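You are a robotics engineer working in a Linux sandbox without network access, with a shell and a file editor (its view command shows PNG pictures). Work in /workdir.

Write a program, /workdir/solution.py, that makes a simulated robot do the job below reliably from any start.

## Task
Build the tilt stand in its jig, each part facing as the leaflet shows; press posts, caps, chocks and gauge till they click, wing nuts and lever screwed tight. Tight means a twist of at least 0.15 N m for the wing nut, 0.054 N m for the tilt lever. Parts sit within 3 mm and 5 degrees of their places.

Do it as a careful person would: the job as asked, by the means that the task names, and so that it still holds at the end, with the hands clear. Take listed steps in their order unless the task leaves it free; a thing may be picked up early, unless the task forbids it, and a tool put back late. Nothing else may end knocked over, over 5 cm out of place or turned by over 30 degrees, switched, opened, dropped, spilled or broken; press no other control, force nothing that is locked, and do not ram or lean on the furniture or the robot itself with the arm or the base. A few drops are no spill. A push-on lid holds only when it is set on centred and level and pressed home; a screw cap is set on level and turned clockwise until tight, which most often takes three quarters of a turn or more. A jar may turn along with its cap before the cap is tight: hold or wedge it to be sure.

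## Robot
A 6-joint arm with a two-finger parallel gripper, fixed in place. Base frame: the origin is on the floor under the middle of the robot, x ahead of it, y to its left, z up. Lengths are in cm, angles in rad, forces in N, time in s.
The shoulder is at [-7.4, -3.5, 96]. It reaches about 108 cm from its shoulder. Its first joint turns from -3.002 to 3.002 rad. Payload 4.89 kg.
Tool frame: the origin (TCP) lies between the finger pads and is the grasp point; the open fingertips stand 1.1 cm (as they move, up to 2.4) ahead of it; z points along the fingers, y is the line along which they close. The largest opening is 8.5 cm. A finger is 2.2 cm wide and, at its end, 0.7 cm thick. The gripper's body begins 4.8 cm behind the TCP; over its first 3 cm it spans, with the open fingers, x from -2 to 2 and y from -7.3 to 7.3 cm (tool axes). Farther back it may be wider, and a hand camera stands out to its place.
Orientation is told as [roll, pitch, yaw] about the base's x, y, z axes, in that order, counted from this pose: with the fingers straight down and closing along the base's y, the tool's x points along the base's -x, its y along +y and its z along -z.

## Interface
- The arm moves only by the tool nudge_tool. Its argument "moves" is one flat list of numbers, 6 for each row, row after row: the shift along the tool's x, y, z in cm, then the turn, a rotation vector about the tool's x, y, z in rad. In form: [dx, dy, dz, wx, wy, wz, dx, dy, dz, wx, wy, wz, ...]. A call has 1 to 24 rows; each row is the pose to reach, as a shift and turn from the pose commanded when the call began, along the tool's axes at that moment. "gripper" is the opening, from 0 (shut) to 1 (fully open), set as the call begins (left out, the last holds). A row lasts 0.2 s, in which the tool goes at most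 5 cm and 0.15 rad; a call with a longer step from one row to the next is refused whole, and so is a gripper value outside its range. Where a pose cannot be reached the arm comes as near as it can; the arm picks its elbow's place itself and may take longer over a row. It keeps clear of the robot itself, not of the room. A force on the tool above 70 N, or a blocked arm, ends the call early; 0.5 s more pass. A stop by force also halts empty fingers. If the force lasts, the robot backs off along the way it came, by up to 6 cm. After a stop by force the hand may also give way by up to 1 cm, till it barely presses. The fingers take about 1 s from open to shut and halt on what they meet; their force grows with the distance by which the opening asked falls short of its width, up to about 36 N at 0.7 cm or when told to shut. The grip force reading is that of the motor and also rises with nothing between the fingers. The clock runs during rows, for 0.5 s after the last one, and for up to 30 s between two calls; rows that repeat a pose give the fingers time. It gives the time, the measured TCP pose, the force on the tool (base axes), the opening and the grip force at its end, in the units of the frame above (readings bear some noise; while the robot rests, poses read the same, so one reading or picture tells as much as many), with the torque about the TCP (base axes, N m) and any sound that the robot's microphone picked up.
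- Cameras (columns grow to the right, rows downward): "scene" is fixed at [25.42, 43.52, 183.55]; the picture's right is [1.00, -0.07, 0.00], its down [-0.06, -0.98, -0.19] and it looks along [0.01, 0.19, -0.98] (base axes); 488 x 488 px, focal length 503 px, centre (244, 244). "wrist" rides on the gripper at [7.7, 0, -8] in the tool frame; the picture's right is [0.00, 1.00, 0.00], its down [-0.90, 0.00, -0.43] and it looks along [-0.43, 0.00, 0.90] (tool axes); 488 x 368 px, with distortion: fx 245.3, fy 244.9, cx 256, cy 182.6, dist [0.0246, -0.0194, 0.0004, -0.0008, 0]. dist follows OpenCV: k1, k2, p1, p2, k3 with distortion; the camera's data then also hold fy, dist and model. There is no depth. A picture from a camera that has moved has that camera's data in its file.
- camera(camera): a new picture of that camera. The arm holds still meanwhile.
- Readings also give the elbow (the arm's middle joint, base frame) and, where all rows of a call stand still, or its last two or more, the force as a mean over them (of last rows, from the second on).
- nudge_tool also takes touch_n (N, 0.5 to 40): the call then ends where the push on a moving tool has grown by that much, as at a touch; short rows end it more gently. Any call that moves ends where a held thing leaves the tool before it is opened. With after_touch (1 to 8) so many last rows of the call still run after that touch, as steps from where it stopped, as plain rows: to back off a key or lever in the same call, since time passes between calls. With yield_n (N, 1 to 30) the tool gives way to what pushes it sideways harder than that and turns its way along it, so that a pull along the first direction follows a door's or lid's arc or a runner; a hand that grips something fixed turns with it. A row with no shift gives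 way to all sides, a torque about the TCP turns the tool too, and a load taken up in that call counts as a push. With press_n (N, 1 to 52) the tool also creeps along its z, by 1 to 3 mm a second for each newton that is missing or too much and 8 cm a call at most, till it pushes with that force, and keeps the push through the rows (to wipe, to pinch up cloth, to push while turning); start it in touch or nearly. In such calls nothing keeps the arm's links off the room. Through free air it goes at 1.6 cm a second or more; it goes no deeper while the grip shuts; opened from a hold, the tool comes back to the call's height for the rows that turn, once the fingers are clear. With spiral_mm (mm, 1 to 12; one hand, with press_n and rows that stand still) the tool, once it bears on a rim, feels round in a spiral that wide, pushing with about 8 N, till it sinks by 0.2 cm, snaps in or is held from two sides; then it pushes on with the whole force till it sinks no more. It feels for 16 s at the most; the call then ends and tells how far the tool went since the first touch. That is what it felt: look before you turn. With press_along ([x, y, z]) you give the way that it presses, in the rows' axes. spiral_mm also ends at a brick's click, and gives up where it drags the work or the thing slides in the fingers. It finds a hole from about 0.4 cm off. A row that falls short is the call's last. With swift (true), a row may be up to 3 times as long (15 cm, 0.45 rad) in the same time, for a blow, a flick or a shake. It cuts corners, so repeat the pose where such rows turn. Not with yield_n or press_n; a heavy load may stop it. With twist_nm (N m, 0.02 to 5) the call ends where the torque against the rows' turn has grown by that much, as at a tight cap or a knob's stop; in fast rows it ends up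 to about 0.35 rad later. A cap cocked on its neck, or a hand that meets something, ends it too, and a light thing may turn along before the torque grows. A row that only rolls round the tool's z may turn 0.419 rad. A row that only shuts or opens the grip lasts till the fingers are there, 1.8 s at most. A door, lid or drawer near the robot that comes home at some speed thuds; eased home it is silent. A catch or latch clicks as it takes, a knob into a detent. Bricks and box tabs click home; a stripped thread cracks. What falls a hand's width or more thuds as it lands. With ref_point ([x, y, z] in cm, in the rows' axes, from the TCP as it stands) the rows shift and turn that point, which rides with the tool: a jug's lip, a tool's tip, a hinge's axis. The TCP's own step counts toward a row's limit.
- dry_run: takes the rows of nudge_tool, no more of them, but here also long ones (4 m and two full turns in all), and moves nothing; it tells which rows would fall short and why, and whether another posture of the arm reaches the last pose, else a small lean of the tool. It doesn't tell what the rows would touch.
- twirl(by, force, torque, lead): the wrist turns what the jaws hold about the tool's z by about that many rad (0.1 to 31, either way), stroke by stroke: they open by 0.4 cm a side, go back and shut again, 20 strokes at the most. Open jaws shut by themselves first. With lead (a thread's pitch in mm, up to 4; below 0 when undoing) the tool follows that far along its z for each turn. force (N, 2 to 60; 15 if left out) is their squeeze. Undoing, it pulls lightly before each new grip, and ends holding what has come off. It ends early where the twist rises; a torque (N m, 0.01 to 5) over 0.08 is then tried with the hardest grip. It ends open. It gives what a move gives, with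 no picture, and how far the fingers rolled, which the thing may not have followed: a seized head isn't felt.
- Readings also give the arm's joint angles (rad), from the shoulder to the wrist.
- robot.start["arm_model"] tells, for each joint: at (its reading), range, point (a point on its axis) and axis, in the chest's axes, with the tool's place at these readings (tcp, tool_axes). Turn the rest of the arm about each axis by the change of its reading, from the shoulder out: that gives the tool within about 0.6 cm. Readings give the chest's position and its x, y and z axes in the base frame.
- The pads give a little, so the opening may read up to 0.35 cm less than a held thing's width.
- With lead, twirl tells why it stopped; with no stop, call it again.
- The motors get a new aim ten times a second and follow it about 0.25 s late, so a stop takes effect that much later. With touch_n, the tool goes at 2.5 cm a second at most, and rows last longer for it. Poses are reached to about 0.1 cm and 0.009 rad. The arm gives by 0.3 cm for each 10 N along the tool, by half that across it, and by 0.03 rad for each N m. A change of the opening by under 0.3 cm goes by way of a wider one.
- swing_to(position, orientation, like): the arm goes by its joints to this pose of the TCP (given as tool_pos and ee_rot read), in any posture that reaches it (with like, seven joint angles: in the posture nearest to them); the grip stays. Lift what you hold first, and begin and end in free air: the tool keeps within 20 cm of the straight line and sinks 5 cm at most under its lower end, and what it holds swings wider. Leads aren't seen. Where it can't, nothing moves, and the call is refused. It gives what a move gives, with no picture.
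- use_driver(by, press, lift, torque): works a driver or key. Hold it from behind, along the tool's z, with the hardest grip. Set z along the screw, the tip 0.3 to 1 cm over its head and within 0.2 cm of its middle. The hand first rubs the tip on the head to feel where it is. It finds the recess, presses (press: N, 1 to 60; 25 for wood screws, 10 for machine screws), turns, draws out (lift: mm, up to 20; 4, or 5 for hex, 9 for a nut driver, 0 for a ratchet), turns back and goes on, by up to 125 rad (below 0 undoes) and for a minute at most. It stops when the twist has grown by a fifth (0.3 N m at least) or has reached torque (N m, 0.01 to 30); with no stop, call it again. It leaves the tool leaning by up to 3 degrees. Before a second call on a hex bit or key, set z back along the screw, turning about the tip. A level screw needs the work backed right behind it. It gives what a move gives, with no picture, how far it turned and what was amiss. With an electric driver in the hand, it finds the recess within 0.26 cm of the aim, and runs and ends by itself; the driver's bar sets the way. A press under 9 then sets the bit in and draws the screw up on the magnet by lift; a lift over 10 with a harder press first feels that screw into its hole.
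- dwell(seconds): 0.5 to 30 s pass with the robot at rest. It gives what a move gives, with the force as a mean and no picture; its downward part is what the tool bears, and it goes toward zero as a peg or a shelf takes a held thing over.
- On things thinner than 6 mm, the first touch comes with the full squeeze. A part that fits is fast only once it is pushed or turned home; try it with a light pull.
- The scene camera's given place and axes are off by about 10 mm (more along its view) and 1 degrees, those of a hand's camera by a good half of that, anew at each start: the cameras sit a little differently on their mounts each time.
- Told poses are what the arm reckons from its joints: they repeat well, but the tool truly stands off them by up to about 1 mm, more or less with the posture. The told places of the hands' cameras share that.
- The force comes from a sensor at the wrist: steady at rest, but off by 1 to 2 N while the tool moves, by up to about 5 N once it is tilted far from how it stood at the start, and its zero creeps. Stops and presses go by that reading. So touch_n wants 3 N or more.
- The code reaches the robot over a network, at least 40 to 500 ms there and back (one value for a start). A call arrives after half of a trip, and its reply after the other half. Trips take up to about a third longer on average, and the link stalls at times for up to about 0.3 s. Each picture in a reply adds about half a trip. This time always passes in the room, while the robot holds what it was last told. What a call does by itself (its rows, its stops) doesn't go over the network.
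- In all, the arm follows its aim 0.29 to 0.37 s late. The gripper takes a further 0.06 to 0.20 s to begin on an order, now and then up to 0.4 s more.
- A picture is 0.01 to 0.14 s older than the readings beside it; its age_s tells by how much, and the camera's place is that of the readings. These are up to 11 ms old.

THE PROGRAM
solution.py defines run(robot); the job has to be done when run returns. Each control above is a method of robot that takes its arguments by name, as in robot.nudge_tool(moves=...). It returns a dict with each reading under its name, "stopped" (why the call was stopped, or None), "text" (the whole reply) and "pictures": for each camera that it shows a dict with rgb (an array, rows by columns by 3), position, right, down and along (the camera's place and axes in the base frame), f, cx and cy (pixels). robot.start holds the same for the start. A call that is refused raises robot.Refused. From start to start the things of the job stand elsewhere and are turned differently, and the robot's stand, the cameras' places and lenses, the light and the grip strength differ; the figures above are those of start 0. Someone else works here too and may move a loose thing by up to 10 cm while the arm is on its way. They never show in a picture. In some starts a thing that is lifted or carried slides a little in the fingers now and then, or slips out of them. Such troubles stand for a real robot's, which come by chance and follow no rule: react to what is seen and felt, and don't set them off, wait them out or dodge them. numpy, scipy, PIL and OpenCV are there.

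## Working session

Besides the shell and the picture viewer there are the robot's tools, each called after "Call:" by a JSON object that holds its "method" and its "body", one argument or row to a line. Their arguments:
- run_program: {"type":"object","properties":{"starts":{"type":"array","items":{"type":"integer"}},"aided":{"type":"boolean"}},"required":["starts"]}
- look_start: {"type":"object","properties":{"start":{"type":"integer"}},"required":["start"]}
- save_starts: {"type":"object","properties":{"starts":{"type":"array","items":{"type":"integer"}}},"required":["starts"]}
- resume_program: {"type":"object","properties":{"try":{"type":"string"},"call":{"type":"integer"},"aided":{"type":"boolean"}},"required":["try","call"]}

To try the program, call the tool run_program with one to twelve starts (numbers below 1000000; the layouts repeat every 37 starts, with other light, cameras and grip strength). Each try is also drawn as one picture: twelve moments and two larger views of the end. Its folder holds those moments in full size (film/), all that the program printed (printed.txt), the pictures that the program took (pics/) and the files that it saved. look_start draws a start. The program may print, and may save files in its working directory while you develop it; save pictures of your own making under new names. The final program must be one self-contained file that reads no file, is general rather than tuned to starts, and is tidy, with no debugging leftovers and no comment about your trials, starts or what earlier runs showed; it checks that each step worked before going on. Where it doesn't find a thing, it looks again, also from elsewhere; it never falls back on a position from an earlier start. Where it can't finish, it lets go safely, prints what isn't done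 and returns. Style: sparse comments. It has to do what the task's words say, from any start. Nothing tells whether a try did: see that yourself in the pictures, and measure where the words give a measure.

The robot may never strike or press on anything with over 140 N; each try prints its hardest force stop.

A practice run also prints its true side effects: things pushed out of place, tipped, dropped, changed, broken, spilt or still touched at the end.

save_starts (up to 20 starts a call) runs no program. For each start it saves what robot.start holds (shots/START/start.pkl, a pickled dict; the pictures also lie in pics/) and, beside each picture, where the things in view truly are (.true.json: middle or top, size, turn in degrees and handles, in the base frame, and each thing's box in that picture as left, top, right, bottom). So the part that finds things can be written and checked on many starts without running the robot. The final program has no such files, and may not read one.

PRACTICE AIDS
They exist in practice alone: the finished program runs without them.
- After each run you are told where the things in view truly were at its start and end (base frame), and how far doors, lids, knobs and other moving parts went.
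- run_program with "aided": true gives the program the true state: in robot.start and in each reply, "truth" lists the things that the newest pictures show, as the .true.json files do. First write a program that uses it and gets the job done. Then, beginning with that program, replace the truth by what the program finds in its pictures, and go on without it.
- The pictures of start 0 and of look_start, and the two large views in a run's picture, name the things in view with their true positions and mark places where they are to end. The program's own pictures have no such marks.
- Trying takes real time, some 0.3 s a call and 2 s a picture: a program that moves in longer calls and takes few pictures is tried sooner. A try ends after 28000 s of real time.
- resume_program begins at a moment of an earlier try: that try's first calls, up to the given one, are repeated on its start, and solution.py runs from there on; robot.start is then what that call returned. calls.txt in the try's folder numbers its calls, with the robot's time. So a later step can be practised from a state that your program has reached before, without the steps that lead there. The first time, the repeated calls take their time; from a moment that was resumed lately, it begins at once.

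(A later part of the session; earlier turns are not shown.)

```bash
cd /workdir; cat src/i_eyes.py src/b_parts.py; ls runs/028_start1015/pics | tail -50; tail -90 runs/028_start1015/calls.txt | cut -c1-170
```

```text
# ---------------------------------------------------------------- looking

class Stuck(Exception):
    """A step that cannot be done."""


# where the camera looks on the bench: x, y, distance, the way it faces and its tilt
STATIONS = ([(x, 3, 28, 1.4, -0.15) for x in (32, 10, -12, -36)]
            + [(x, y, 28, 0, 0) for x, y in ((-34, 4), (-14, -4), (10, 8), (34, 0))]
            + [(x, 3, 28, -1.7, -0.15) for x in (36, 14, -8, -30)])
OTHER_STATIONS = [(x + 8 * np.sign(x), y + 5 * side, 24, yaw, tilt) for side in SIDES for x, y, _, yaw, tilt in STATIONS]


class Eyes:
    """Moves the hand about and keeps the bench up to date from its camera."""

    def __init__(self, robot):
        self.arm = Arm(robot)
        self.lens, self.bench = Lens(), Bench()
        self.plan = Planner(self.arm.kin, self.bench)
        self.hold = self.board_height = None

    def go(self, goal, opening=None):
        """Travels through free air; tells whether it got there."""
        arm, plan = self.arm, self.plan
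        step = 1.5 if self.hold and self.hold.part.kind == 'platform' else 4.0
        for _ in range(3):
            arm.aim = start = arm.T
            end = arm.opening if opening is None else opening
            openings = np.linspace(arm.opening, end, int(abs(end - arm.opening) / 2 + 1.9))
            while len(openings) > 1 and start[2, 3] < 25 and plan.clearance(start, openings) < 0.6:
                start = plan.raised(start, start[2, 3] + 1.5)
            if start is not arm.aim:
                arm.move(start, hold=1)
            if arm.move(*plan.route(start, goal, openings, self.hold), step=step, fast=not self.hold, hold=1, jaw=opening):
                return True
            if self.hold and not self.holding():
                return False
            arm.move(plan.raised(arm.T, arm.T[2, 3] + 3))
        return False

    def holding(self):
        return self.arm.opening > max(self.hold.width - 0.45, 0.2)

    def snap(self):
        view = self.arm.view()
        if self.hold:
            view.load = [(self.hold.part.shape.solids, view.tool @ inv(self.hold.G))]
        self.lens.place(view)
        view.hide_hand()
        return view

    def look(self, target, aims):
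        """Pictures of the target from those of the (distance, yaw, tilt) that the arm can get to."""
        tools = [self.plan.viewpoint(np.asarray(target, float), *aim) for aim in aims]
        tools = sorted((T for T in tools if T is not None), key=self.arm.kin.roll, reverse=bool(self.arm.kin.roll(self.arm.T) > 0))
        return [self.snap() for tool in tools if self.go(tool, 8.5)]

    def tour(self, stations):
        return [view for x, y, *aim in stations for view in self.look((x, y, 0), [aim])]

    def find_jig(self):
        """Finds the board in the scene, then measures it and the wrist camera against each other."""
        for part in self.bench.loose():
            part.T = None
        for _ in range(3):
            scene = self.arm.view('scene')
            _, rough = spot_board([scene], [scene.eye + scene.T[:3, 2] * d for d in range(80, 141, 4)], np.arange(90) * PI / 45, 36)
            self.arm.reframe(rough)
            self.lens = Lens()
            views = self.tour([(0, 1, 42, 0, -0.25)] + STATIONS)
            for view in views:
                view.hide_hand(20)
            _, rough = spot_board(views, [EZ * z for z in np.arange(-8, 8.1, 0.7)], np.arange(-0.1, 0.11, 0.02), 7)
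            jig, share = self.lens.calibrate(views, rough)
            if share > 0.35:
                self.adopt(jig, views)
                self.bench.find_leaflet(views)
                self.bench.search(views)
                self.board_height = self.board_height or self.arm.frame[2, 3] + self.sound_base()
                self.adopt(pose(EZ * (self.board_height - self.arm.frame[2, 3])), views)
                self.adopt(self.lens.calibrate(views, HERE, height_known=True)[0], views)
                return
        raise Stuck('the jig is not found')

    def adopt(self, jig, views):
        jig = level(jig)
        self.arm.reframe(jig)
        self.lens.offset = self.lens.offset @ jig[:3, :3]
        for view, slack in zip(views, self.lens.slacks):
            view.told, view.tool = inv(jig) @ view.told, inv(jig) @ view.tool
            self.lens.place(view, slack)
            view.hide_hand()

    def sound_base(self):
        """By how much the base stands higher than the pictures make out, felt with the fingertips."""
        arm = self.arm
        for x, y in ((0, 0), (-3, 2), (3, 2)):
            tool = arm.kin.with_roll(np.array([x, y, BASE_TOP + reach_of_tips(0)]), -EZ, 0)
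            if self.plan.room(shifted(tool, EZ), 0, self.bench.things()) > 0.9 and self.go(shifted(tool, EZ * 0.8), 0):
                arm.move(shifted(tool, -EZ * 0.5), step=0.1, touch_n=3)
                say('sound', arm.T[2, 3] - tool[2, 3], arm.force) #dbg
                arm.press(5, 4)
                rise = arm.T[2, 3] - tool[2, 3]
                say('sound', rise, arm.force) #dbg
                arm.move(shifted(tool, EZ * 2))
                if abs(rise) < 0.4:
                    return rise
        return 0.0

    def circle(self, centre, radius=2.0, along=None, phase=0.0):
        """Close pictures of a place from three sides: evenly spread, or along a direction and square to it."""
        outward = centre - self.arm.kin.origin
        x, y, _ = outward if along is None else along * np.sign(along @ outward)
        spread, tilt = (2.1, 0.05) if along is None else (PI / 2, 0.22)
        return self.look(centre, [(16.5 + radius, np.arctan2(y, x) - PI / 2 + phase + turn, tilt) for turn in (-spread, 0, spread)])

    def inspect(self, part):
        """Measures a loose part from close by, from more sides if in doubt; tells whether it is there."""
        kind, shape, others = part.kind, part.shape, self.bench.things(part)
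        longest = [axis for axis in part.T[:3, np.argsort(shape.lo - shape.hi)].T if abs(axis[2]) < 0.8][0]
        along = longest if kind in ('cap', 'gauge') or kind == 'post' and abs(part.T[2, 2]) < 0.8 else None
        views = self.circle(part.centre, shape.radius, along, 0.3 * np.sin(2.0 * part.setbacks))
        for again in (False, True):
            views += self.circle(part.centre, shape.radius, phase=0.8) if again else []
            best = polish(kind, refine(shape, part.T, views, others, reaches=(5, 3)), views, others)
            if best[1] < 0.72 and len(views) > 1:
                best = max(best, locate(kind, part.centre, views, others), key=lambda r: r[0])
            there = best[1] > 0.52 and best[0] > 15
            part.T, lead = facing(kind, best[2], views, others) if there else (None, 0)
            say('inspect', kind, round(best[0]), round(best[1], 2), lead, *((part.centre, tilt_of(part.T)) if there else ())) #dbg
            if not there or lead > 2.5 and best[1] > 0.6:
                break
        if there:
            x, y, z = apply(part.T, shape.corners).T
            sunk = np.clip((np.minimum(ground(x, y), 0) - z).max(), 0, 0.1)
            part.T = shifted(laid_true(kind, part.T) if kind in ROUND else part.T, EZ * sunk)
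        self.bench.review(views, part)
        return there

    def hunt(self, kind):
        """Looks for the missing parts of a kind: at doubtful spots, all over the bench, and again from other places."""
        bench = self.bench
        for stations in ([], STATIONS, OTHER_STATIONS):
            if bench.lacks(kind): say('HUNT', kind, len(stations), len(bench.suspects), level=0) #dbg
            if stations and bench.lacks(kind):
                bench.review(self.tour(stations))
            for _ in range(4):
                if bench.lacks(kind) and bench.suspects:
                    bench.suspects.sort(key=lambda s: s[0])
                    bench.review(self.circle(bench.suspects.pop()[1] + EZ))
        if not bench.loose(kind):
            raise Stuck(f'no {kind} is found')


# ---------------------------------------------------------------- the kit

SIDES = (-1, 1)
HERE = np.eye(4)
TABLE, BASE_TOP, SOLE, FOOT, FORK, AXLE, DECK = -1.8, 0.8, 0.9, 0.77, 5.6, 5.96, 0.8
BEARING_X, STUD_Y, PIN_Y, POST_AT = 8.85, 5.2, -2.3, (4.53, -5.2)
BOARD_X, BOARD_Y = (-34, 34), (-13.5, 18.5)


def rectangle(x, y, z):
    return [(-x, -y, z), (x, -y, z), (x, y, z), (-x, y, z)]


def rounded(x, y, h, r):
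    """A block with rounded top edges, as a block whose top is drawn in by as much."""
    return Solid(rectangle(x, y, 0) + rectangle(x, y, h - 3 * r) + rectangle(x - 0.3 * r, y - 0.3 * r, h - 0.2 * r))


BOARD = Shape(
    [box(BOARD_X, BOARD_Y, (TABLE, 0), 'board')]
    + [box(11.6, (s * 7.6, s * 8.4), (0, 0.78), 'rim') for s in SIDES]
    + [box((s * 10.8, s * 11.6), 7.6, (0, 0.78), 'rim') for s in SIDES], step=0.4)

BASE = Shape(
    [box(10.7, 7.5, (0, BASE_TOP), 'base')]
    + [rod(0.29, (BASE_TOP, top), (s * x, y), tag='pin') for s in SIDES
       for x, y, top in ((BEARING_X, STUD_Y, 2.95), (BEARING_X, PIN_Y, 1.8), (*POST_AT, 1.77))], step=0.2)

SHAPES = {
    'upright': Shape(
        [box(0.9, (-3.2, 6.4), (0, FOOT), 'foot'), box(0.7, 1.4, (FOOT, 4.58))]
        + [box(0.7, (s * 0.44, s * 1.4), (4.58, FORK)) for s in SIDES]
        + [lathe([(0.23, FORK), (0.23, 6.0), (0.13, 6.2)], (0, s), sides=12, outline_only=True) for s in SIDES],
        [e for y in (PIN_Y, STUD_Y) for e in ring(0.33, (0, y), FOOT) + ring(0.33, (0, y), 0, -1)], 0.2),
    'washer': Shape([rod(0.9, (0, 0.3))], ring(0.32, (0, 0), 0.3) + ring(0.32, (0, 0), 0, -1), 0.15),
    'nut': Shape(
        [rod(0.7, (0, 1.0))]
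        + [prism([(s * x, z) for x, z in ((0.6, 0.25), (1.3, 0.65), (1.6, 1.1), (1.6, 1.57), (1.3, 1.9), (0.9, 1.9), (0.55, 1))],
                 1, (-0.2, 0.2)) for s in SIDES],
        ring(0.32, (0, 0), 1.0) + ring(0.32, (0, 0), 0, -1), 0.15),
    'post': Shape([rod(0.645, (0, 5.38))], step=0.15),
    'platform': Shape(
        [box(6.78, (-8.39, 5.19), (0.41, DECK), 'plate'), box(2.2, (4.62, 5.19), (DECK, 2.25), 'handle'),
         box(1.3, (-7.51, -6.89), (DECK, 1.48), 'rib'), rod(0.4, (-9.8, 10.0), axis=0, tag='steel'),
         box((10.0, 11.4), 0.7, (-0.7, 0.67), 'steel'), rod(0.26, (0.67, 1.73), (10.7, 0), tag='steel')]
        + [box((s * 4.99, s * 5.59), (-3.26, -0.74), (DECK, 1.45), 'rib') for s in SIDES]
        + [rod(0.68, (s * 7.44, s * 8.03), axis=0, tag='steel') for s in SIDES], step=0.3),
    'cap': Shape([rounded(0.69, 1.79, 1.38, 0.12)], step=0.15),
    'chock': Shape(
        [box(0.8, 0.3, (0, 0.9))]
        + [prism([(s * 1.75, 0), (s * 0.3, 0), (s * 0.3, 0.9), (s * 1.75, 1.75)], 0, (-0.8, 0.8)) for s in SIDES],
        loop(rectangle(0.41, 1.36, 0), -EZ), 0.15),
    'gauge': Shape([rounded(1.89, 0.99, 2.97, 0.15)], step=0.15),
    'lever': Shape(
        [rod(0.65, (0, 1.1)), rod(0.39, (1.1, 4.62)),
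         lathe([(0.45, 4.62), (1.07, 4.91), (1.11, 5.7), (0.99, 6.52), (0.44, 6.78)], outline_only=True)], step=0.15),
}

TABLE_TOP = Shape([box(80, (-18.5, 60), (TABLE - 4, TABLE), 'table')], step=200)
LEAFLET = Shape([box(21, (0, 30), (-0.5, 0), 'leaflet')], step=1.0)
LEAFLET_LEAN = 1.0
WALLS = Shape([box((59, 99), (-19, 60), (TABLE, 12)), box((-99, -62), (-19, 60), (TABLE, 60)),
               box(99, (44, 60), (TABLE, 60))], step=200)
# where the jig offers parts on pegs
HOMES = {'washer': [(-25.8, -10, 0.9), (-25.8, -3.8, 0.9)], 'post': [(16, -9, 0), (21, -9, 0)], 'lever': [(27, -9, 0)]}
HOLDERS = Shape(
    [box((x - 0.5, x + 0.5), (y - 1.35, y + 1.35), (0, 1.8)) for x in (17, 24) for y in (4.5, 13.7)]
    + [lathe([(0.62, 0), (0.62, z)], (x, y), sides=8, outline_only=True) for x, y, z in HOMES['washer']]
    + [lathe([(0.25, 0), (0.25, 1.2)], (x, y), sides=6, outline_only=True) for at in HOMES.values() for x, y, _ in at], step=0.4)
KIT = ['platform', 'upright', 'upright', 'gauge', 'chock', 'chock', 'washer', 'washer', 'post', 'post', 'lever',
       'cap', 'cap', 'nut', 'nut']
ROUND = ('washer', 'post', 'lever')
HALF_TURNS = [np.diag(d).astype(float) for d in ((1, 1, 1), (-1, -1, 1), (1, -1, -1), (-1, 1, -1))]
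# turns that leave a part's outline as it is
LOOKALIKE = {'upright': HALF_TURNS[:1], 'platform': HALF_TURNS[:1], 'nut': HALF_TURNS[:2], 'chock': HALF_TURNS[:2],
             'gauge': HALF_TURNS, 'cap': HALF_TURNS + [rot(EY * PI / 2) @ R for R in HALF_TURNS],
             'washer': HALF_TURNS[::2], 'post': HALF_TURNS[::2], 'lever': HALF_TURNS[:1]}
CAMERA_AT, CAMERA_AXIS = np.array([7.7, 0, -8]), np.array([-0.431, 0, 0.902])


def ground(x, y):
    board = (abs(x) < BOARD_X[1]) & (y > BOARD_Y[0]) & (y < BOARD_Y[1])
    return np.where((abs(x) < 11.6) & (abs(y) < 8.4), BASE_TOP, np.where(board, 0.0, TABLE))


def reach_of_tips(opening):
    """How far the fingertips stand ahead of the TCP."""
    return np.sqrt(5.715 ** 2 - (opening / 2 - 0.55) ** 2) - 3.245


def hand(opening):
    return hand_shape(round(opening * 5) / 5, True)


def fingers(opening):
    return hand_shape(round(opening * 10) / 10, False)


@functools.lru_cache(None)
def hand_shape(opening, whole):
    h, t = opening / 2, reach_of_tips(opening)
    swing = np.arctan2(h - 0.55, t + 3.245) + 0.88

    def link(a, b):
        return [np.add(p, 0.6 * rz(u)[:2, 0]) for p in (a, b) for u in np.arange(4) * PI / 2]

    finger = [([(h, t), (h + 0.7, t), (h + 0.7, t - 3.75), (h, t - 3.75)], 1.1, 'pad'),
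              ([(h + 0.7, t - 0.3), (h + 1.35, t - 1.6), (h + 3, t - 4.7), (h + 2.6, t - 5.7), (h + 0.2, t - 4.6)], 0.75, 'finger'),
              (link((1.27, -7.7), (h + 0.72, t - 4.45)), 1.95, 'finger'),
              (link((h + 2.6, t - 5.1), (3.06 + 3.15 * np.sin(swing), -8.35 + 3.15 * np.cos(swing))), 1.35, 'finger')]
    jaws = [prism(np.array(profile) * (s, 1), 0, (-width, width), tag) for s in SIDES for profile, width, tag in finger]
    body = [box(3.75, 4.2, (-9.5, -7.6)), box(4.8, 4.8, (-16, -9.5)), box((3.75, 10.6), 2.4, (-12, -7.3))]
    return Shape(jaws + [box(1.95, 4, (-9, -6.4))] + body * whole, step=0.35)
427_wrist.json
427_wrist.png
429_wrist.json
429_wrist.png
431_wrist.json
431_wrist.png
433_wrist.json
433_wrist.png
435_wrist.json
435_wrist.png
437_wrist.json
437_wrist.png
439_wrist.json
439_wrist.png
441_wrist.json
441_wrist.png
443_wrist.json
443_wrist.png
445_wrist.json
445_wrist.png
447_wrist.json
447_wrist.png
449_wrist.json
449_wrist.png
451_wrist.json
451_wrist.png
454_wrist.json
454_wrist.png
456_wrist.json
456_wrist.png
458_wrist.json
458_wrist.png
460_wrist.json
460_wrist.png
462_wrist.json
462_wrist.png
464_wrist.json
464_wrist.png
466_wrist.json
466_wrist.png
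468_wrist.json
468_wrist.png
470_wrist.json
470_wrist.png
472_wrist.json
472_wrist.png
474_wrist.json
474_wrist.png
476_wrist.json
476_wrist.png
341 609.0 s camera
342 611.2 s nudge_tool
343 611.3 s camera
344 613.7 s nudge_tool
345 613.8 s camera
346 617.9 s nudge_tool
347 618.0 s camera
348 621.3 s nudge_tool
349 621.4 s camera
350 623.9 s nudge_tool
351 624.0 s camera
352 626.0 s nudge_tool
353 626.2 s camera
354 628.8 s nudge_tool
355 628.9 s camera
356 631.5 s nudge_tool
357 631.7 s camera
358 634.8 s nudge_tool
359 634.9 s camera
360 637.3 s nudge_tool
361 637.4 s camera
362 639.6 s nudge_tool
363 639.7 s camera
364 641.2 s nudge_tool
365 641.3 s camera
366 644.0 s nudge_tool
367 644.1 s camera
368 646.8 s nudge_tool
369 646.9 s camera
370 650.0 s nudge_tool
371 650.2 s camera
372 652.6 s nudge_tool
373 652.7 s camera
374 654.9 s nudge_tool
375 655.0 s camera
376 656.5 s nudge_tool
377 656.6 s camera
378 659.2 s nudge_tool
379 659.3 s camera
380 662.0 s nudge_tool
381 662.1 s camera
382 665.6 s nudge_tool
383 665.7 s camera
384 669.0 s nudge_tool
385 669.1 s camera
386 671.5 s nudge_tool
387 671.6 s camera
388 674.4 s nudge_tool
389 674.6 s camera
390 676.8 s nudge_tool
391 677.0 s camera
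392 679.4 s nudge_tool
393 679.5 s camera
394 681.6 s nudge_tool
395 681.7 s camera
396 684.3 s nudge_tool
397 684.4 s camera
398 686.9 s nudge_tool
399 687.0 s camera
400 689.3 s nudge_tool
401 689.5 s camera
402 691.9 s nudge_tool
403 692.0 s camera
404 694.5 s nudge_tool
405 694.6 s camera
406 698.4 s nudge_tool
407 698.5 s camera
408 701.8 s nudge_tool
409 701.9 s camera
410 704.3 s nudge_tool
411 704.4 s camera
412 707.5 s nudge_tool
413 707.7 s camera
414 709.9 s nudge_tool
415 710.0 s camera
416 712.5 s nudge_tool
417 712.6 s camera
418 715.0 s nudge_tool
419 715.1 s camera
420 717.6 s nudge_tool
421 717.7 s camera
422 720.1 s nudge_tool
423 720.2 s camera
424 721.7 s nudge_tool
425 721.8 s camera
426 724.3 s nudge_tool
427 724.4 s camera
428 727.2 s nudge_tool
429 727.4 s camera
430 730.1 s nudge_tool
```

View /workdir/runs/028_start1015/film.png

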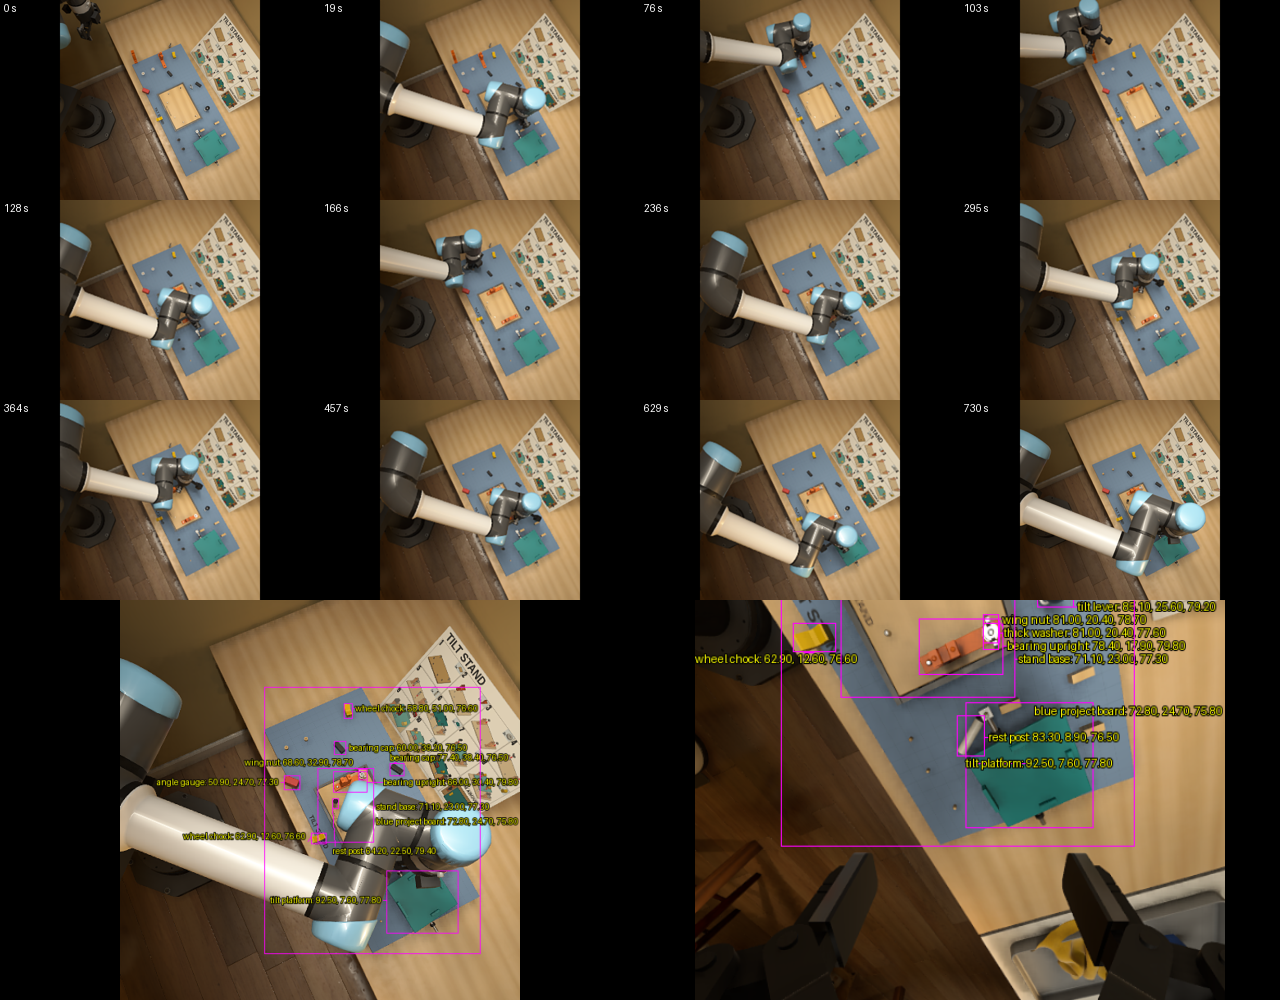

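```bash
cd /workdir; sed -n 225,300p runs/028_start1015/calls.txt | tr '\n' ';'; echo; ls runs/028_start1015/pics/*.png | sed 's/.*\///' | tr '\n' ' '; cat src/x_dev.py src/y_dev.py src/y_inj.py src/y_res.py; cat tmp/mk_res.py tmp/dev.py
```

```text
225 395.1 s nudge_tool;226 397.0 s nudge_tool;227 402.7 s nudge_tool;228 406.8 s nudge_tool;229 406.9 s camera;230 408.2 s nudge_tool;231 409.3 s nudge_tool;232 410.5 s nudge_tool;233 411.7 s nudge_tool;234 414.2 s nudge_tool;235 419.0 s nudge_tool;236 423.9 s nudge_tool;237 425.3 s nudge_tool;238 430.0 s nudge_tool;239 435.0 s nudge_tool;240 436.3 s nudge_tool;241 441.1 s nudge_tool;242 446.0 s nudge_tool;243 447.6 s nudge_tool;244 452.4 s nudge_tool;245 457.3 s nudge_tool;246 458.8 s nudge_tool;247 463.6 s nudge_tool;248 468.5 s nudge_tool;249 469.9 s nudge_tool;250 474.6 s nudge_tool;251 479.6 s nudge_tool;252 480.9 s nudge_tool;253 482.0 s nudge_tool;254 483.6 s nudge_tool;255 485.2 s nudge_tool;256 486.7 s nudge_tool;257 488.2 s nudge_tool;258 489.8 s nudge_tool;259 491.3 s nudge_tool;260 492.7 s nudge_tool;261 494.2 s nudge_tool;262 494.3 s camera;263 495.6 s nudge_tool;264 497.8 s nudge_tool;265 497.9 s camera;266 500.8 s nudge_tool;267 500.9 s camera;268 503.6 s nudge_tool;269 503.7 s camera;270 507.9 s nudge_tool;271 508.0 s camera;272 509.2 s nudge_tool;273 510.3 s nudge_tool;274 511.5 s nudge_tool;275 512.6 s nudge_tool;276 514.8 s nudge_tool;277 515.9 s nudge_tool;278 517.2 s nudge_tool;279 518.3 s nudge_tool;280 519.5 s nudge_tool;281 520.8 s nudge_tool;282 522.6 s nudge_tool;283 524.5 s nudge_tool;284 527.1 s nudge_tool;285 527.3 s camera;286 528.5 s nudge_tool;287 529.7 s nudge_tool;288 530.9 s nudge_tool;289 532.0 s nudge_tool;290 534.0 s nudge_tool;291 535.8 s nudge_tool;292 537.8 s nudge_tool;293 539.6 s nudge_tool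;294 540.8 s nudge_tool;295 540.9 s camera;296 543.6 s nudge_tool;297 543.7 s camera;298 546.4 s nudge_tool;299 546.5 s camera;300 549.3 s nudge_tool;
000_scene.png 000_wrist.png 001_scene.png 003_wrist.png 006_wrist.png 008_wrist.png 010_wrist.png 013_wrist.png 015_wrist.png 017_wrist.png 020_wrist.png 022_wrist.png 024_wrist.png 027_wrist.png 029_wrist.png 031_wrist.png 039_wrist.png 042_wrist.png 044_wrist.png 047_wrist.png 060_wrist.png 070_wrist.png 073_wrist.png 075_wrist.png 078_wrist.png 080_wrist.png 093_wrist.png 102_wrist.png 104_wrist.png 107_wrist.png 109_wrist.png 111_wrist.png 121_wrist.png 129_wrist.png 137_wrist.png 147_wrist.png 149_wrist.png 151_wrist.png 154_wrist.png 156_wrist.png 170_wrist.png 177_wrist.png 186_wrist.png 188_wrist.png 190_wrist.png 193_wrist.png 195_wrist.png 209_wrist.png 248_wrist.png 251_wrist.png 254_wrist.png 256_wrist.png 258_wrist.png 266_wrist.png 302_wrist.png 305_wrist.png 307_wrist.png 309_wrist.png 312_wrist.png 326_wrist.png 337_wrist.png 339_wrist.png 341_wrist.png 343_wrist.png 345_wrist.png 360_wrist.png 362_wrist.png 364_wrist.png 366_wrist.png 368_wrist.png 370_wrist.png 372_wrist.png 374_wrist.png 377_wrist.png 379_wrist.png 381_wrist.png 383_wrist.png 385_wrist.png 387_wrist.png 389_wrist.png 391_wrist.png 393_wrist.png 395_wrist.png 397_wrist.png 400_wrist.png 402_wrist.png 404_wrist.png 406_wrist.png 408_wrist.png 410_wrist.png 412_wrist.png 414_wrist.png 416_wrist.png 418_wrist.png 420_wrist.png 422_wrist.png 424_wrist.png 427_wrist.png 429_wrist.png 431_wrist.png 433_wrist.png 435_wrist.png 437_wrist.png 439_wrist.png 441_wrist.png 443_wrist.png 445_wrist.png 447_wrist.png 449_wrist.png 451_wrist.png 454_wrist.png 456_wrist.png 458_wrist.png 460_wrist.png 462_wrist.png 464_wrist.png 466_wrist.png 468_wrist.png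 470_wrist.png 472_wrist.png 474_wrist.png 476_wrist.png 

import pickle,time,json,traceback
LOG=[]; NOTES=[]; SPY=[]
class Spy:
    def __init__(s,r): s.r=r; s.start=r.start; s.Refused=r.Refused; s.last=r.start; LOG.append(('start',r.start)); s.tag=''; s.n=0; SPY.append(s); s.t0=time.time()
    def __getattr__(s,name):
        def f(**kw):
            o=getattr(s.r,name)(**kw); s.n+=1
            if name=='camera': LOG.append(('cam:'+s.tag,dict(o,_last=s.last,_n=s.n,_state=state())))
            else:
                LOG.append((name,dict(o,_kw=kw,_n=s.n)))
                if 'tool_pos' in o: s.last=o
                ex=[l for l in o['text'].split('\n') if not l.startswith(KNOWN)]
                if ex: say('   >',' | '.join(ex)[:200],level=2)
            return o
        return f
JOB=[]
def state():
    j=JOB[0]; h=j.hold
    return dict(frame=j.arm.frame,lens=dict(j.lens.__dict__),leaflet=j.bench.leaflet,parts=[(p.T,p.held,p.fitted) for p in j.bench.parts],
        slots=[j.bench.parts.index(s.part) if s.part else None for s in j.slots],
        hold=h and (j.bench.parts.index(h.part),h.G,h.width,h.opening,h.goal,h.release))
def restore(j,s):
    j.arm.reframe(inv(j.arm.frame)@s['frame']); j.lens.__dict__=dict(s['lens']); j.bench.leaflet=s['leaflet']
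    for p,q in zip(j.bench.parts,s['parts']): p.T,p.held,p.fitted=q
    for p,q in zip(j.slots,s['slots']): p.part=None if q is None else j.bench.parts[q]
    j.hold=None
    if s['hold']:
        i,G,w,o,g,r=s['hold']; j.hold=Hold(j.bench.parts[i],G,w,o); j.hold.goal,j.hold.release=g,r
def fmt(x):
    if isinstance(x,np.ndarray): return '['+' '.join(fmt(v) for v in x)+']'
    return f'{x:.3f}'.rstrip('0').rstrip('.') if isinstance(x,(float,np.floating)) else str(x)
def say(*a,level=1):
    s=SPY[0]; line=f"{s.n} t{s.last['clock']:.0f} "+' '.join(map(fmt,a)); NOTES.append(line)
    if level<=0: print(line[:90])
def save_log():
    open('notes.txt','w').write('\n'.join(NOTES)+'\n'); pickle.dump(LOG,open('log.pkl','wb'))
def jig_from_truth(T):
    b=[t for t in T if t['name']=='stand base']
    if b: return pose(np.r_[b[0]['centre'][:2],75.8],rz(np.radians(b[0]['yaw'])))
    ps=[t for t in T if t['name']=='rest post']; R=rz(np.radians(ps[0]['yaw']))
    p=min(ps,key=lambda t:(R.T@t['centre'])[0]); o=np.array(p['centre'])-R@[16,-9,0]; o[2]=75.8
    return pose(o,R)
KNOWN=('clock','tool_pos','ee_rot','force','torque','opening','gripper_force','joint angles','elbow','joints allow','chest','mean force')
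STARTS={0: [25.42, 43.52, 183.55], 1: [61.1, 7.16, 180.13], 2: [37.68, 33.55, 174.91], 3: [48.16, -10.79, 173.64], 4: [54.16, 0.99, 175.34], 5: [29.54, 29.41, 173.93], 6: [34.71, 23.85, 181.24], 7: [65.46, -1.87, 178.93], 8: [52.13, 7.82, 181.88], 9: [45.47, -0.57, 181.45], 10: [65.34, 10.44, 179.38], 11: [10.59, 45.78, 178.92], 12: [60.97, 5.87, 176.96], 13: [27.67, 41.36, 181.02], 14: [49.04, 31.56, 173.81], 15: [40.52, 29.07, 176.96], 16: [69.29, -3.85, 179.52], 17: [44.28, 24.41, 180.4], 18: [31.37, 51.72, 180.39], 19: [51.24, 29.62, 177.86], 20: [41.59, 13.61, 177.04], 21: [80.59, -29.85, 165.62], 22: [32.9, 19.11, 176.7], 23: [45.48, 44.36, 178.17], 24: [42.67, 18.07, 175.82], 25: [36.21, 21.32, 177.61], 26: [0.79, 44.82, 175.54], 27: [5.46, 30.88, 157.49], 28: [46.36, 13.74, 179.47], 29: [46.44, 21.98, 183.2], 30: [19.19, 28.93, 180.53], 31: [55.08, 46.46, 175.74], 32: [24.85, 36.32, 183.31], 33: [22.41, 9.08, 175.8], 34: [63.12, -26.44, 207.06], 35: [37.96, 27.91, 177.57], 36: [24.23, 23.19, 176.07], 37: [35.31, 46.3, 181.39], 38: [89.6, -24.43, 163.02], 39: [15.86, 15.13, 204.92]}
def start_no(robot):
    p=robot.start['pictures']['scene']['position']; return next((s for s,q in STARTS.items() if norm(np.subtract(p,q))<0.02),None)
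def run(robot):
    robot=Spy(robot); job=Job(robot); JOB.append(job)
    try: job.run()
    except Exception: NOTES.append(traceback.format_exc()); print(NOTES[-1][-400:])
    finally: print('cpu',round(time.process_time()),'real',round(time.time()-robot.t0)); save_log()
def run(robot):
    robot=Spy(robot); job=Job(robot); JOB.append(job)
    rng=np.random.default_rng(int(abs(robot.start['pictures']['scene']['position'][0])*100))
    orig=job.carry; dropped=[]
    odds=dict(upright=0.15,washer=0.2,nut=0.2,post=0.25,platform=0.3,cap=0.25,chock=0.3,gauge=0.5,lever=0.7)
    def carry(tool):
        arm,hold=job.arm,job.hold
        if len(dropped)<5 and hold.part not in dropped and rng.random()<odds[hold.part.kind]:
            poses=[]; arm.aim=start=arm.T
            for g in job.plan.route(arm.T,tool,[arm.opening],hold):
                poses+=arm.kin.path(start,g,1.5 if hold.part.kind=='platform' else 4.0); start=g
            k=int(rng.integers(len(poses)//3,len(poses)))+1
            dropped.append(hold.part)
            if arm.rows(poses[:k]):
                say('INJECT',hold.part.kind,arm.T[:3,3],level=0)
                arm.rows(poses[k:k+3]+[poses[min(k+2,len(poses)-1)]]*2,jaw=hold.width+1.2)
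                arm.move(shifted(arm.T,EZ*4),hold=1)
                arm.grip(0)
            if not job.still_held(): return False
        return orig(tool)
    job.carry=carry
    try: job.run()
    except Exception: NOTES.append(traceback.format_exc()); print(NOTES[-1][-400:])
    finally: print('cpu',round(time.process_time()),'real',round(time.time()-robot.t0)); save_log()

def run(robot):
    import base64,zlib
    st,last,s=pickle.loads(zlib.decompress(base64.b64decode("eJy9V3s8lFkfn+RSEoUS9TKiVJjMGNfFeWpsE6MpYuniMngYGjMaQ+my7Epu86p4qo3uFxWb3VQqyZnu6eKtNlu2N5I2colKKrV5n+eZmaK1at/X5z1/zPM453t+53u+53d+30ey6sabhhSyrcamSDXiJKLYWDQc40pVJehyCRYwfwiFEiYQhS1xptrQbDQlIpEgOFYU50xdZE+nMRysqNZ0R5qtFZVuY0NzcAjURNFgsUiCD+NoK6ryJ1AzQiQOQ//cLRGJl8b30y+KRYVRwkhnqiPNjqEZKY7CWYmDFUEIItGiKKGEyhNGClCCjLUNzc6OQUxmMOwUgeg0e3sn4uHoxCQedg50nC4JxHkKQkXL8Il0Jo1JdDNptgTW1oHGDNQM46NxEiq+zShJlEgoZ8dQRHWyozk5KSG85eTqi+h92FsptkP/tEPZGxiISdVIVTE2RdGkw5TaYoHYFDbC3b1u8ZSX59gyhtc1vF1nIwvo7GL9FfWoVF0uMolTTv/zCypVI/X6LExdfgifxWkoDgVjI6aarrF77mhKR/Y5mV6b0ep9PmRkWH/wbaMgy50Nrl2Tb+jDEqD7qFPAqFAuG7yfc+sZDmODNxNv/B4yI+PDLHwz5InJtbG62ZJqfMKHLRtNaHR2HRvhWZExUal237Mj8QBbUY9Lt/Ljioh/DzkRlfY6SAJLwjv+UoM+Ev0Jh/avoBKHotLhPHFMcIwoHBVgxHVT4UkU2hSGn33tcAzX5upNc89Q897aHBk+47KpgNAGMT/i+jOhzeHYuZ3MD7NwbcS40KiSv0yjPKNTc8pyNqJ4IXnB7rSoVqtHKBv0zCpvmv/VqP7Zkr1gV91Jx3wfXCf1x7op62fWyCM8F7IKE08VsxE9HaMdFQmV6F+vJhsmct8wNX09G1G84JtXiyVyQskSGTegysg0xZkhFsn/xbBVPXlX8AzBE8W7JZWNuB8nc1Y+zB5BdLeyZQ61xKgJG3HpJuPJhz1D5DFl04z7G/54Necq0o/xB3EdXPFNqvKWR33IpAFygZT5wWUy8dmgxa3IfoXOhs9lUt9DGng2VA7D/oeVvR/C9L82NLJ/2DKBZc2GH7NYPU4QFS6/LxnyhkqHSsJiPy1cSnX05Cri6U+WuN53Df7du6bk81mW8fH9G9rxj4Zm58Sk2fe2NEfcKxytqAxbmq09XulxR6P3dTQbe9JBbJik8dEcbem9nY1OFHdbhYPFoDwhVTlGzLElS7/co5i9nA8fo8stS24x9L/vfngEJrmuI932o8vQ5ebHIJ2Qbk88nByYH63P1p6Gr2tHoxMIBv7EbY0MHEflCQSiZVQeVRIvFlJ5oaJ4CVXCR6mEVBZx1BVUUQRhnQodmLhoDv2bJl2+I1xLe0KTQTNN5HuMrPefmqbvcm/CGdiIA5l6i9nIN4fkN7OPaYLluZLy6G+72fDAqFDccgrZ8A/Oxf3t20r6mCY4uYVoeWzQ+Yll4b7x8XzlJXz7CfnSoMNbbk6gSt7T12DhOVuyfTQlsEb+8r8aLDirNM9m1XHE/nrfHuXQH4qCBt7cIxx2Ju4GG79TN78/va/BzkTkExF9ZZkN9iIFRaVTvzhF5Kw6ZCm6ws3/ZMv0pB5lQXbgLyx6zSdqsJGAD1L/Py2arBpqEWJeDIpJxwrjY2ITacFhIjFKi4kXSKJ4YjEvEZNqBYvRMJEwTiKOD5NguXhikkhMqiEMl0NyMQ4lFWMNCcXSMB9sCmcIR5Wjuhbj4zqHSxJjUWKSSoQjlpEuHx8qHeKCcblczx68kT8cigQLzWAlz3YL8mXteAzOt1SHvdn1GBw9NuRpmV+Qa2NeiXf6GW9E0Q9nKXDbTTjSq1bfne74yoYzodse0b3s0fN0/+rTnWpuTUtbxK49ZGsHkzpLhRZdPghlwNYBMJyGVFW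ACuPIbxa1OH5UhATjh/MjiR3yo5T7U8f/WJrBssmZv8D9+LY6uNJvo8pCbi1YaPAobqPNv+DuGsF9rfBF0Giz9HDKq3B4PfJqvVa+J5THXyESxWD8UNxbwngCnhiXhy/sKxBf/Gd5WMPWlo20PzAjAGJrcZRUXRQREYf2x26onN04jU0N74YOC4Njb1YuGON9CFq8zjqzWKVQwUJCfKD0P5lgwxyYTQZLK9nYrILaaliR6ZqDkCFxr+SFLYnrJ+hIjvpagtPMWBUKJansp6159nFQWz99u5+mCPpTEKxSB4Umcy7dn8O/WxE9N6fY1dEWuofCorAqA5C9Znt5tI0UXJvv4rrCJQMsdY+Z8mZeNshvrP991e/fAN5lpHWvpS14/CKIqZmtDm/XRj+8HJQAfVh5tvX7N8DmIfrDEbsVcHTmjeg0qTfYWt2GGea7gyHWmmx3rhdgTPO/d31OLCzaYmnY8fVmwIrZFvwsaS6c9bKG0mzNBSlNudPMfDjAp7utyGje6wo+VZ/19fIU4MzMnv7rnSzgPQHLYq7dAg9YVPeEMqbCVz/9Y0KPijs4v3LeM645A/RcHdJy1wsFamenL0XZoWBS2cHS4py9IDHUgpo33hdm6lGkt0W+4KFqdMEpeq1burH5xuYr+0BY0FmXNf4F0BHqL7iyezu8qLUkO9zPC+4bNiNyRLINvBNgt7I90BhcflneM3tkAfx5X77t6/RUcG6y0fjqjTtAdsm/9jygesDG8iN+8DdtaObWU5NozYAvXjcmP3iyFbY3xF3SWRICzLI08vTGfQeSw2+8nWNkBpvAAX1L60UwZwPnUf3siTB/e4TpKF8RqDj15lxFZC4omqPrnmr9PTArv+iZUe8Fu20lAitja7C+OEHtcEqXm8FPNVcsUzOB+aVldica9oGdfqunbvDfDLTPcFqv3UCgeem0wBOVALr5vGoz058EZfT9Kt0BQeBB26SY8vX7oeXiX05wt+6DASXzzyRUG0LNY8mNKRs8ocu7TT9GUFhQs22sQ1tbCHQZ2j5jwS4p5O0t2nw0OhdC0wfa6nP8QET+3skjZQz41Cih9FdfczLd46UaApQXIej3vsirFX5jkpV1YOA6gVuS+jGdKZ714KnW8HW+bc3wB9I8HT7UF0U/UOKuk576Dn5R/VGL5YklZPkfiGqJj9/mV3hp6xoZGXfUhg1TJwpP+ydEgLS9poGp2UxE5R7qNWc8G6RlF214j+O+K8p9f3sNFwTlqbVue2+OLPQalX9iWQS8FRgswyRcuOxpG5OIB/jHPDTbX31GAjnVjIy0AeX8NXOHx1s85qXg2rFJVQg0ustPOVUTAsZlMyx0dpnKZjvcmeE5agYoDTgV34HjduS88aIDEXw+xsLHNzwbdOUWqG2pDoHuSMPZJTNEYK/HGW4rjuMFrqhek9r6ZRzTB+aI7n3pfheP6R9Zoj+xPAFSPU9OOH8NBaFLlqXV7TVFotQzJ266mADavjaouoHjGvLGUi5CIVx4MnLU3dGx4LVLQ+nznSgsrPzl+f5aIdCjU64/wXGWWgZX3YraBoXjqPzGNGbBL7BJf/WChZKnQKaaaE2F00Hj9vy5nW8QWSnDiY/3w/RbI1ACJ5E8wwrYk+Cso4+dJz+2ROxXcAQnVcZA1rjOkznBDLh6tvUTwhaTTUa92nPI7IvS8nNnvaTermdISzu40dSYWTivBC66ZXRn+PTJ4CjK0w77VhehnXy4qWheCfBPMv6NwJ3mr/tRf6gz/DnUXGL9oxVSvufmuQORE6HPhEeR0047g7Lv1aoIjnzKs9FRHpxB4bh/9p6cMx718KpX7MJN+LU9dO/w9tA1Y0CXCT/c1YwlO+ivvRjvB+ypIdkEzu7S1JKSdCPQUb0xYN3KSbKlWZqJHL4adGnTTZI6UsHorti3BEds7AX1U1Vfdr0/x3HVy5Z7DbcTwKGcqsg6PLYzXcQLEhjDkPHcxNxlpkjdvh4DvB862B0Gt3DcQ3THwcceM2GM++5jZbpjEPcEnV8i3GfCb4qfVKi7mgDX7nMHCI4vtrU6O4jfDko+zoIhD0rHP4Cdp9ca8wta4KGG7sUhTRbwmFndke7zprLbkoLOyIIW4K9ruZbAVdap54ZrsKB5alm0Vrk+ku0y9ln7fWfAv/LVWekqV+iBZm0lOEZeE+x+wxwcjsXLr3QRMUfkrdKeOtEQfr+veEL6BXOYVKumv0nbBvH38w48bmYIiu0rXxG4BUddjZqtzMA7jugrA82JsnGv6/J0LpiDjZ7ndwqszWB5UMoLArfD2M2p0OHQoJx1lsM9MmZiZ1jWrS1dFcVJCeFjyy2BS87lta1adkiMxPn+w01dbockU8jP2MZxU+LTjEYAGNKjGqw+UZZX/f6lSbklrMugX2k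2HAGTV7PIeCb7vjlQFLh9UDjeQ/TmYh31IBaGX9iU1AxT3l3M1K1/67ZsZ+2eFC0GQj1YXY73AxT3GwLXpJZ49/oRCzCmc7HRcT9NWdLdJ02nsUnQzzhrfdt1fdhkP4zUO6W5VJp5NmBQfGbVt//01mE8BVXP24e7m1SDwNt3q9p358GiG+Y7XVlM2ZvMdfxS82pI331kz17bpyA98n6a/qEUaBI1dZejwwSEgvx8LePRRkBh9VSxxuSA8h3B2TXv2kFHhXD+dI2yQeHY7aT77/rDbeCn+yojb9bcAcZu+YHst8aAdSuznvp6qMwAC9DD++F4S2ktgSveZbOFe5ACni2ac6fi3jSZ02+tD6btM4QGCf9OvjBLD9Iqusna06pnWpbeOWlQzlrmGjG6zq8dCP/4odvrRSW8PPd+muNiX2CW6P0wLt1UZskKZiAvKsGGrRHHCJxPza7Myat9QUO5K8dt2BjkFFybHGgQAF2fvUwbVjcXzs4tPP0O5xj8w2+FunQK8kUc8XvNJYji/z3GCUTyDyGcpQpHg6POGcn90FCpKl8kCMe48WkY7T98BXWm")))
    robot=Spy(robot); robot.start=dict(st,truth=robot.start.get('truth',[])); LOG[0]=('start',robot.start); robot.last=last
    job=Job(robot); JOB.append(job); restore(job,s); job.arm.note(last); job.arm.aim=job.arm.T; job.board_height=job.arm.frame[2,3]
    try:
        for slot in [s for s in job.slots if s.part is None][:1]: job.fit(slot); say('DONE',slot.name,level=0)
    except Exception: NOTES.append(traceback.format_exc()); print(NOTES[-1][-400:])
    finally: print('cpu',round(time.process_time()),'real',round(time.time()-robot.t0)); save_log()
# mk_res.py run call nslots -> src/y_res.py with embedded state
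import sys,pickle,base64,zlib
run,n,k=sys.argv[1],int(sys.argv[2]),int(sys.argv[3])
L=pickle.load(open(f'/workdir/runs/{run}/log.pkl','rb'))
o=next(o for t,o in L if t.startswith('cam') and o['_n']==n)
st={a:b for a,b in L[0][1].items() if a not in('pictures','truth')}
last={a:b for a,b in o['_last'].items() if a not in('pictures','truth')}
blob=base64.b64encode(zlib.compress(pickle.dumps((st,last,o['_state'])))).decode()
open('/workdir/src/y_res.py','w').write(f'''
def run(robot):
    import base64,zlib
    st,last,s=pickle.loads(zlib.decompress(base64.b64decode("{blob}")))
    robot=Spy(robot); robot.start=dict(st,truth=robot.start.get('truth',[])); LOG[0]=('start',robot.start); robot.last=last
    job=Job(robot); JOB.append(job); restore(job,s); job.arm.note(last); job.arm.aim=job.arm.T; job.board_height=job.arm.frame[2,3]
    try:
        for slot in [s for s in job.slots if s.part is None][:{k}]: job.fit(slot); say('DONE',slot.name,level=0)
    except Exception: NOTES.append(traceback.format_exc()); print(NOTES[-1][-400:])
    finally: print('cpu',round(time.process_time()),'real',round(time.time()-robot.t0)); save_log()
''')
import sys,pickle,glob,json,time
sys.path.insert(0,'/workdir/tmp')
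from mont import mont
for f in sorted(glob.glob('/workdir/src/[a-w]_*.py')): exec(compile(open(f).read(),f,'exec'))
np.set_printoptions(precision=3,suppress=True,linewidth=170)
def load_log(run):
    L=pickle.load(open(glob.glob(f'/workdir/runs/{run}*/log.pkl')[0],'rb'))
    return [(t[4:],o) for t,o in L if t.startswith('cam:')],L
def overlay(view,items,centre=None,r=50,size=440,gamma=0.7,flip=True):
    if centre is None: x0,y0,w,h=0,0,view.w,view.h
    else:
        c=view.pixel(np.array(centre,float)); x0,y0,w,h=int(c[0])-r,int(c[1])-r,2*r,2*r
    k=size/w
    M=np.array([[k,0,-(x0-0.5)*k-0.5],[0,k,-(y0-0.5)*k-0.5]])
    im=cv2.warpAffine((255*(view.img[...,::-1]/255.)**gamma).astype(np.uint8),M,(size,int(h*k)),flags=cv2.INTER_CUBIC)
    for it in items:
        e=Edges(view,it[0],it[1],0,others=it[2] if len(it)>2 else ())
        for q,o in zip(e.uv,e.outline):
            q=M@np.r_[q,1]; cv2.circle(im,(int(q[0]*16),int(q[1]*16)),14,(0,255,0) if o else (255,255,0),-1,cv2.LINE_AA,4)
    return im[::-1,::-1].copy() if flip else im
def tool_of(o): return pose(o['tool_pos'],Rotation.from_euler('xyz',o['ee_rot']).as_matrix()@DOWN)
def jig_from_truth(T):
    b=[t for t in T if t['name']=='stand base']
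    if b: return pose(np.r_[b[0]['centre'][:2],75.8],rz(np.radians(b[0]['yaw'])))
    ps=[t for t in T if t['name']=='rest post']; R=rz(np.radians(ps[0]['yaw']))
    p=min(ps,key=lambda t:(R.T@t['centre'])[0]); o=np.array(p['centre'])-R@[16,-9,0]; o[2]=75.8
    return pose(o,R)
def wview(o,J):
    v=View(o['pictures']['wrist'],J); v.tool=inv(J)@tool_of(o['_last']); v.opening=o['_last']['opening']; return v
def calibrated(r):
    C,L=load_log(r); st=L[0][1]; v=View(st['pictures']['scene'])
    sc,J=spot_board([v],[v.eye+v.T[:3,2]*d for d in range(80,141,4)],np.arange(0,2*PI,PI/45),36)
    V=[wview(o,J) for t,o in C if t=='survey']; lens=Lens()
    for v in V: v.hide_hand(20)
    sc2,D0=spot_board(V,[EZ*z for z in np.arange(-8,8.1,0.7)],np.arange(-0.1,0.11,0.02),7)
    D,f=lens.calibrate(V,D0); J=level(J@D); lens.offset=level(D)[:3,:3].T@lens.offset
    E=inv(jig_from_truth(st['truth']))@J
    print(r,round(sc2,2),untwist(inv(D0)@D)[:3],untwist(E),round(f,2),lens.shift,round(lens.zoom,4),'slack',lens.slacks.std(0)*[1,1,1,1e3,1e3,1e3])
    out=[]
    for t,o in C:
        if 'wrist' in o['pictures']: v=wview(o,J); lens.place(v); v.hide_hand(); v.tag=t; out.append(v)
    return J,lens,out,C,L
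def truth_list(L,J):
    seen={}
    for _,o in L:
        for t in o.get('truth',[]):
            c=apply(inv(J),t['centre']); n=t['name'].split()[-1]
            if n in SHAPES and not any(k==n and norm(c-d)<1 for k,d,_ in seen.values()): seen[len(seen)]=(n,c,t.get('tilt',0))
    return list(seen.values())
def compare(b,tr):
    out=[]
    for n,c,tl in tr:
        P=[p for p in b.parts if p.kind==n and p.T is not None and norm(p.centre-c)<2]
        if not P: out.append(f"MISS {n}{c.round(1)}t{tl} sus{min([norm((s-c)[:2]) for s in b.suspects]+[99]):.1f}"); continue
        p=P[0]; t=min((abs(np.degrees(np.arccos(np.clip((p.T[:3,:3]@R)[2,2],-1,1)))-tl) for R in LOOKALIKE[n]))
        if norm(p.centre-c)>0.3 or t>6: out.append(f"{n} d{norm(p.centre-c):.2f} dt{t:.0f}")
    out+=[f"FALSE {p.kind}{p.centre.round(1)}" for p in b.parts if p.T is not None and not any(n==p.kind and norm(p.centre-c)<2 for n,c,_ in tr)]
    return out
class Replay:
    class Refused(Exception): pass
    def __init__(s,run):
        s.L=pickle.load(open(glob.glob(f'/workdir/runs/{run}/log.pkl')[0],'rb')); s.start=s.L[0][1]; s.i=1
    def __getattr__(s,name):
        def f(**kw):
            t,o=s.L[s.i]; s.i+=1
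            assert (name=='camera')==t.startswith('cam:'),(name,t,s.i)
            return o
        return f
import os
def surveyed(run,fresh=False):
    R=Replay(run); f=f'/workdir/tmp/cal_{run}.pkl'; e=Eyes(R)
    if fresh or not os.path.exists(f):
        e.find_jig(); pickle.dump((e.arm.frame,e.lens.__dict__,e.bench.leaflet),open(f,'wb'))
    else:
        J,e.lens.__dict__,e.bench.leaflet=pickle.load(open(f,'rb')); e.arm.reframe(J)
    V=[]
    for t,o in R.L:
        if t.startswith('cam:') and 'wrist' in o['pictures']:
            v=wview(o,e.arm.frame); e.lens.place(v,e.lens.slacks[len(V)] if len(V)<len(e.lens.slacks) else np.zeros(6)); v.hide_hand(); v.tag=t[4:]; v.n=o['_n']; V.append(v)
    return e,V,R.L
RUNS=['012_start%d'%s for s in (2,4,7,8,14,18,19,20,23,26,29,32)]
_x=open('/workdir/src/x_dev.py').read(); exec(_x[_x.index('def restore'):_x.index('def say')])
def show(*a,level=1):
    if level<2: print('   ',*map(fmt,a))
def at_call(L,n):
    o=next(o for t,o in L if t.startswith('cam') and o['_n']==n)
    class R:
        start=L[0][1]
        def camera(s,**k): return o
    j=Job(R()); restore(j,o['_state']); j.arm.note(o['_last']); j.truth=o.get('truth',[]); return j
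def log(run): return pickle.load(open(glob.glob(f'/workdir/runs/{run}/log.pkl')[0],'rb'))
def face_data(*names):
    out=[]
    for nm in names:
        for d in pickle.load(open(f'/workdir/tmp/face_{nm}.pkl','rb')):
            V=[]
            for img,T,f,c,dist,free,tint in d['pics']:
                v=View(dict(rgb=img,right=T[:3,0],down=T[:3,1],along=T[:3,2],position=T[:3,3],f=f[0],fy=f[1],cx=c[0]+.5,cy=c[1]+.5,dist=dist)); v.free=free; v.tint=tint; V.append(v)
            d['V']=V; d['others']=[(SHAPES[k] if k in SHAPES else globals()[k],T) for k,T in d['others']]; out.append(d)
    return out
def shot_job(s):
    st=pickle.load(open(f'/workdir/shots/{s}/start.pkl','rb')); tr=json.load(open(glob.glob(f'/workdir/shots/{s}/pics/*scene.true.json')[0]))
    tr=tr if isinstance(tr,list) else tr['things']
    class R: start=st
    j=Job(R()); J=jig_from_truth(tr); j.arm.reframe(J); j.truth=tr; return j,J
```

```bash
cd /workdir; cat tmp/mont.py; python3 - <<'E'
import cv2,numpy as np
ns=[337,339,341,343,345,360,362,364,366,368,370,372]
ims=[cv2.putText(cv2.imread(f'runs/028_start1015/pics/{n}_wrist.png'),str(n),(5,25),0,0.8,(0,255,255),2) for n in ns]
cv2.imwrite('tmp/m1015.png',np.vstack([np.hstack(ims[i:i+3]) for i in range(0,12,3)]))
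E
sed -n 300,341p runs/028_start1015/calls.txt | tr '\n' ';'
```

```text
import sys,cv2,numpy as np
def mont(files,out,cols=2,sc=1.0,crop=None):
    ims=[]
    for f in files:
        im=cv2.imread(f) if isinstance(f,str) else f
        if crop: im=im[crop[1]:crop[3],crop[0]:crop[2]]
        ims.append(cv2.resize(im,None,fx=sc,fy=sc,interpolation=cv2.INTER_CUBIC))
    h=max(i.shape[0] for i in ims); w=max(i.shape[1] for i in ims)
    ims=[cv2.copyMakeBorder(i,0,h-i.shape[0],0,w-i.shape[1],0) for i in ims]
    while len(ims)%cols: ims.append(np.zeros_like(ims[0]))
    cv2.imwrite(out,np.vstack([np.hstack(ims[i:i+cols]) for i in range(0,len(ims),cols)]))
if __name__=='__main__':
    mont(sys.argv[4:],sys.argv[1],int(sys.argv[2]),float(sys.argv[3]))
300 549.3 s nudge_tool;301 549.5 s camera;302 552.8 s nudge_tool;303 552.9 s camera;304 554.1 s nudge_tool;305 556.3 s nudge_tool;306 557.5 s nudge_tool;307 558.6 s nudge_tool;308 559.8 s nudge_tool;309 560.9 s nudge_tool;310 562.2 s nudge_tool;311 563.6 s nudge_tool;312 565.3 s nudge_tool;313 567.5 s nudge_tool;314 569.2 s dwell;315 570.4 s nudge_tool;316 573.0 s nudge_tool;317 573.1 s camera;318 576.0 s nudge_tool;319 576.1 s camera;320 578.9 s nudge_tool;321 579.0 s camera;322 583.5 s nudge_tool;323 583.6 s camera;324 586.9 s nudge_tool;325 587.0 s camera;326 589.4 s nudge_tool;327 589.5 s camera;328 592.3 s nudge_tool;329 592.4 s camera;330 595.0 s nudge_tool;331 595.1 s camera;332 598.0 s nudge_tool;333 598.1 s camera;334 601.0 s nudge_tool;335 601.1 s camera;336 603.5 s nudge_tool;337 603.6 s camera;338 606.0 s nudge_tool;339 606.2 s camera;340 608.7 s nudge_tool;341 609.0 s camera;
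```

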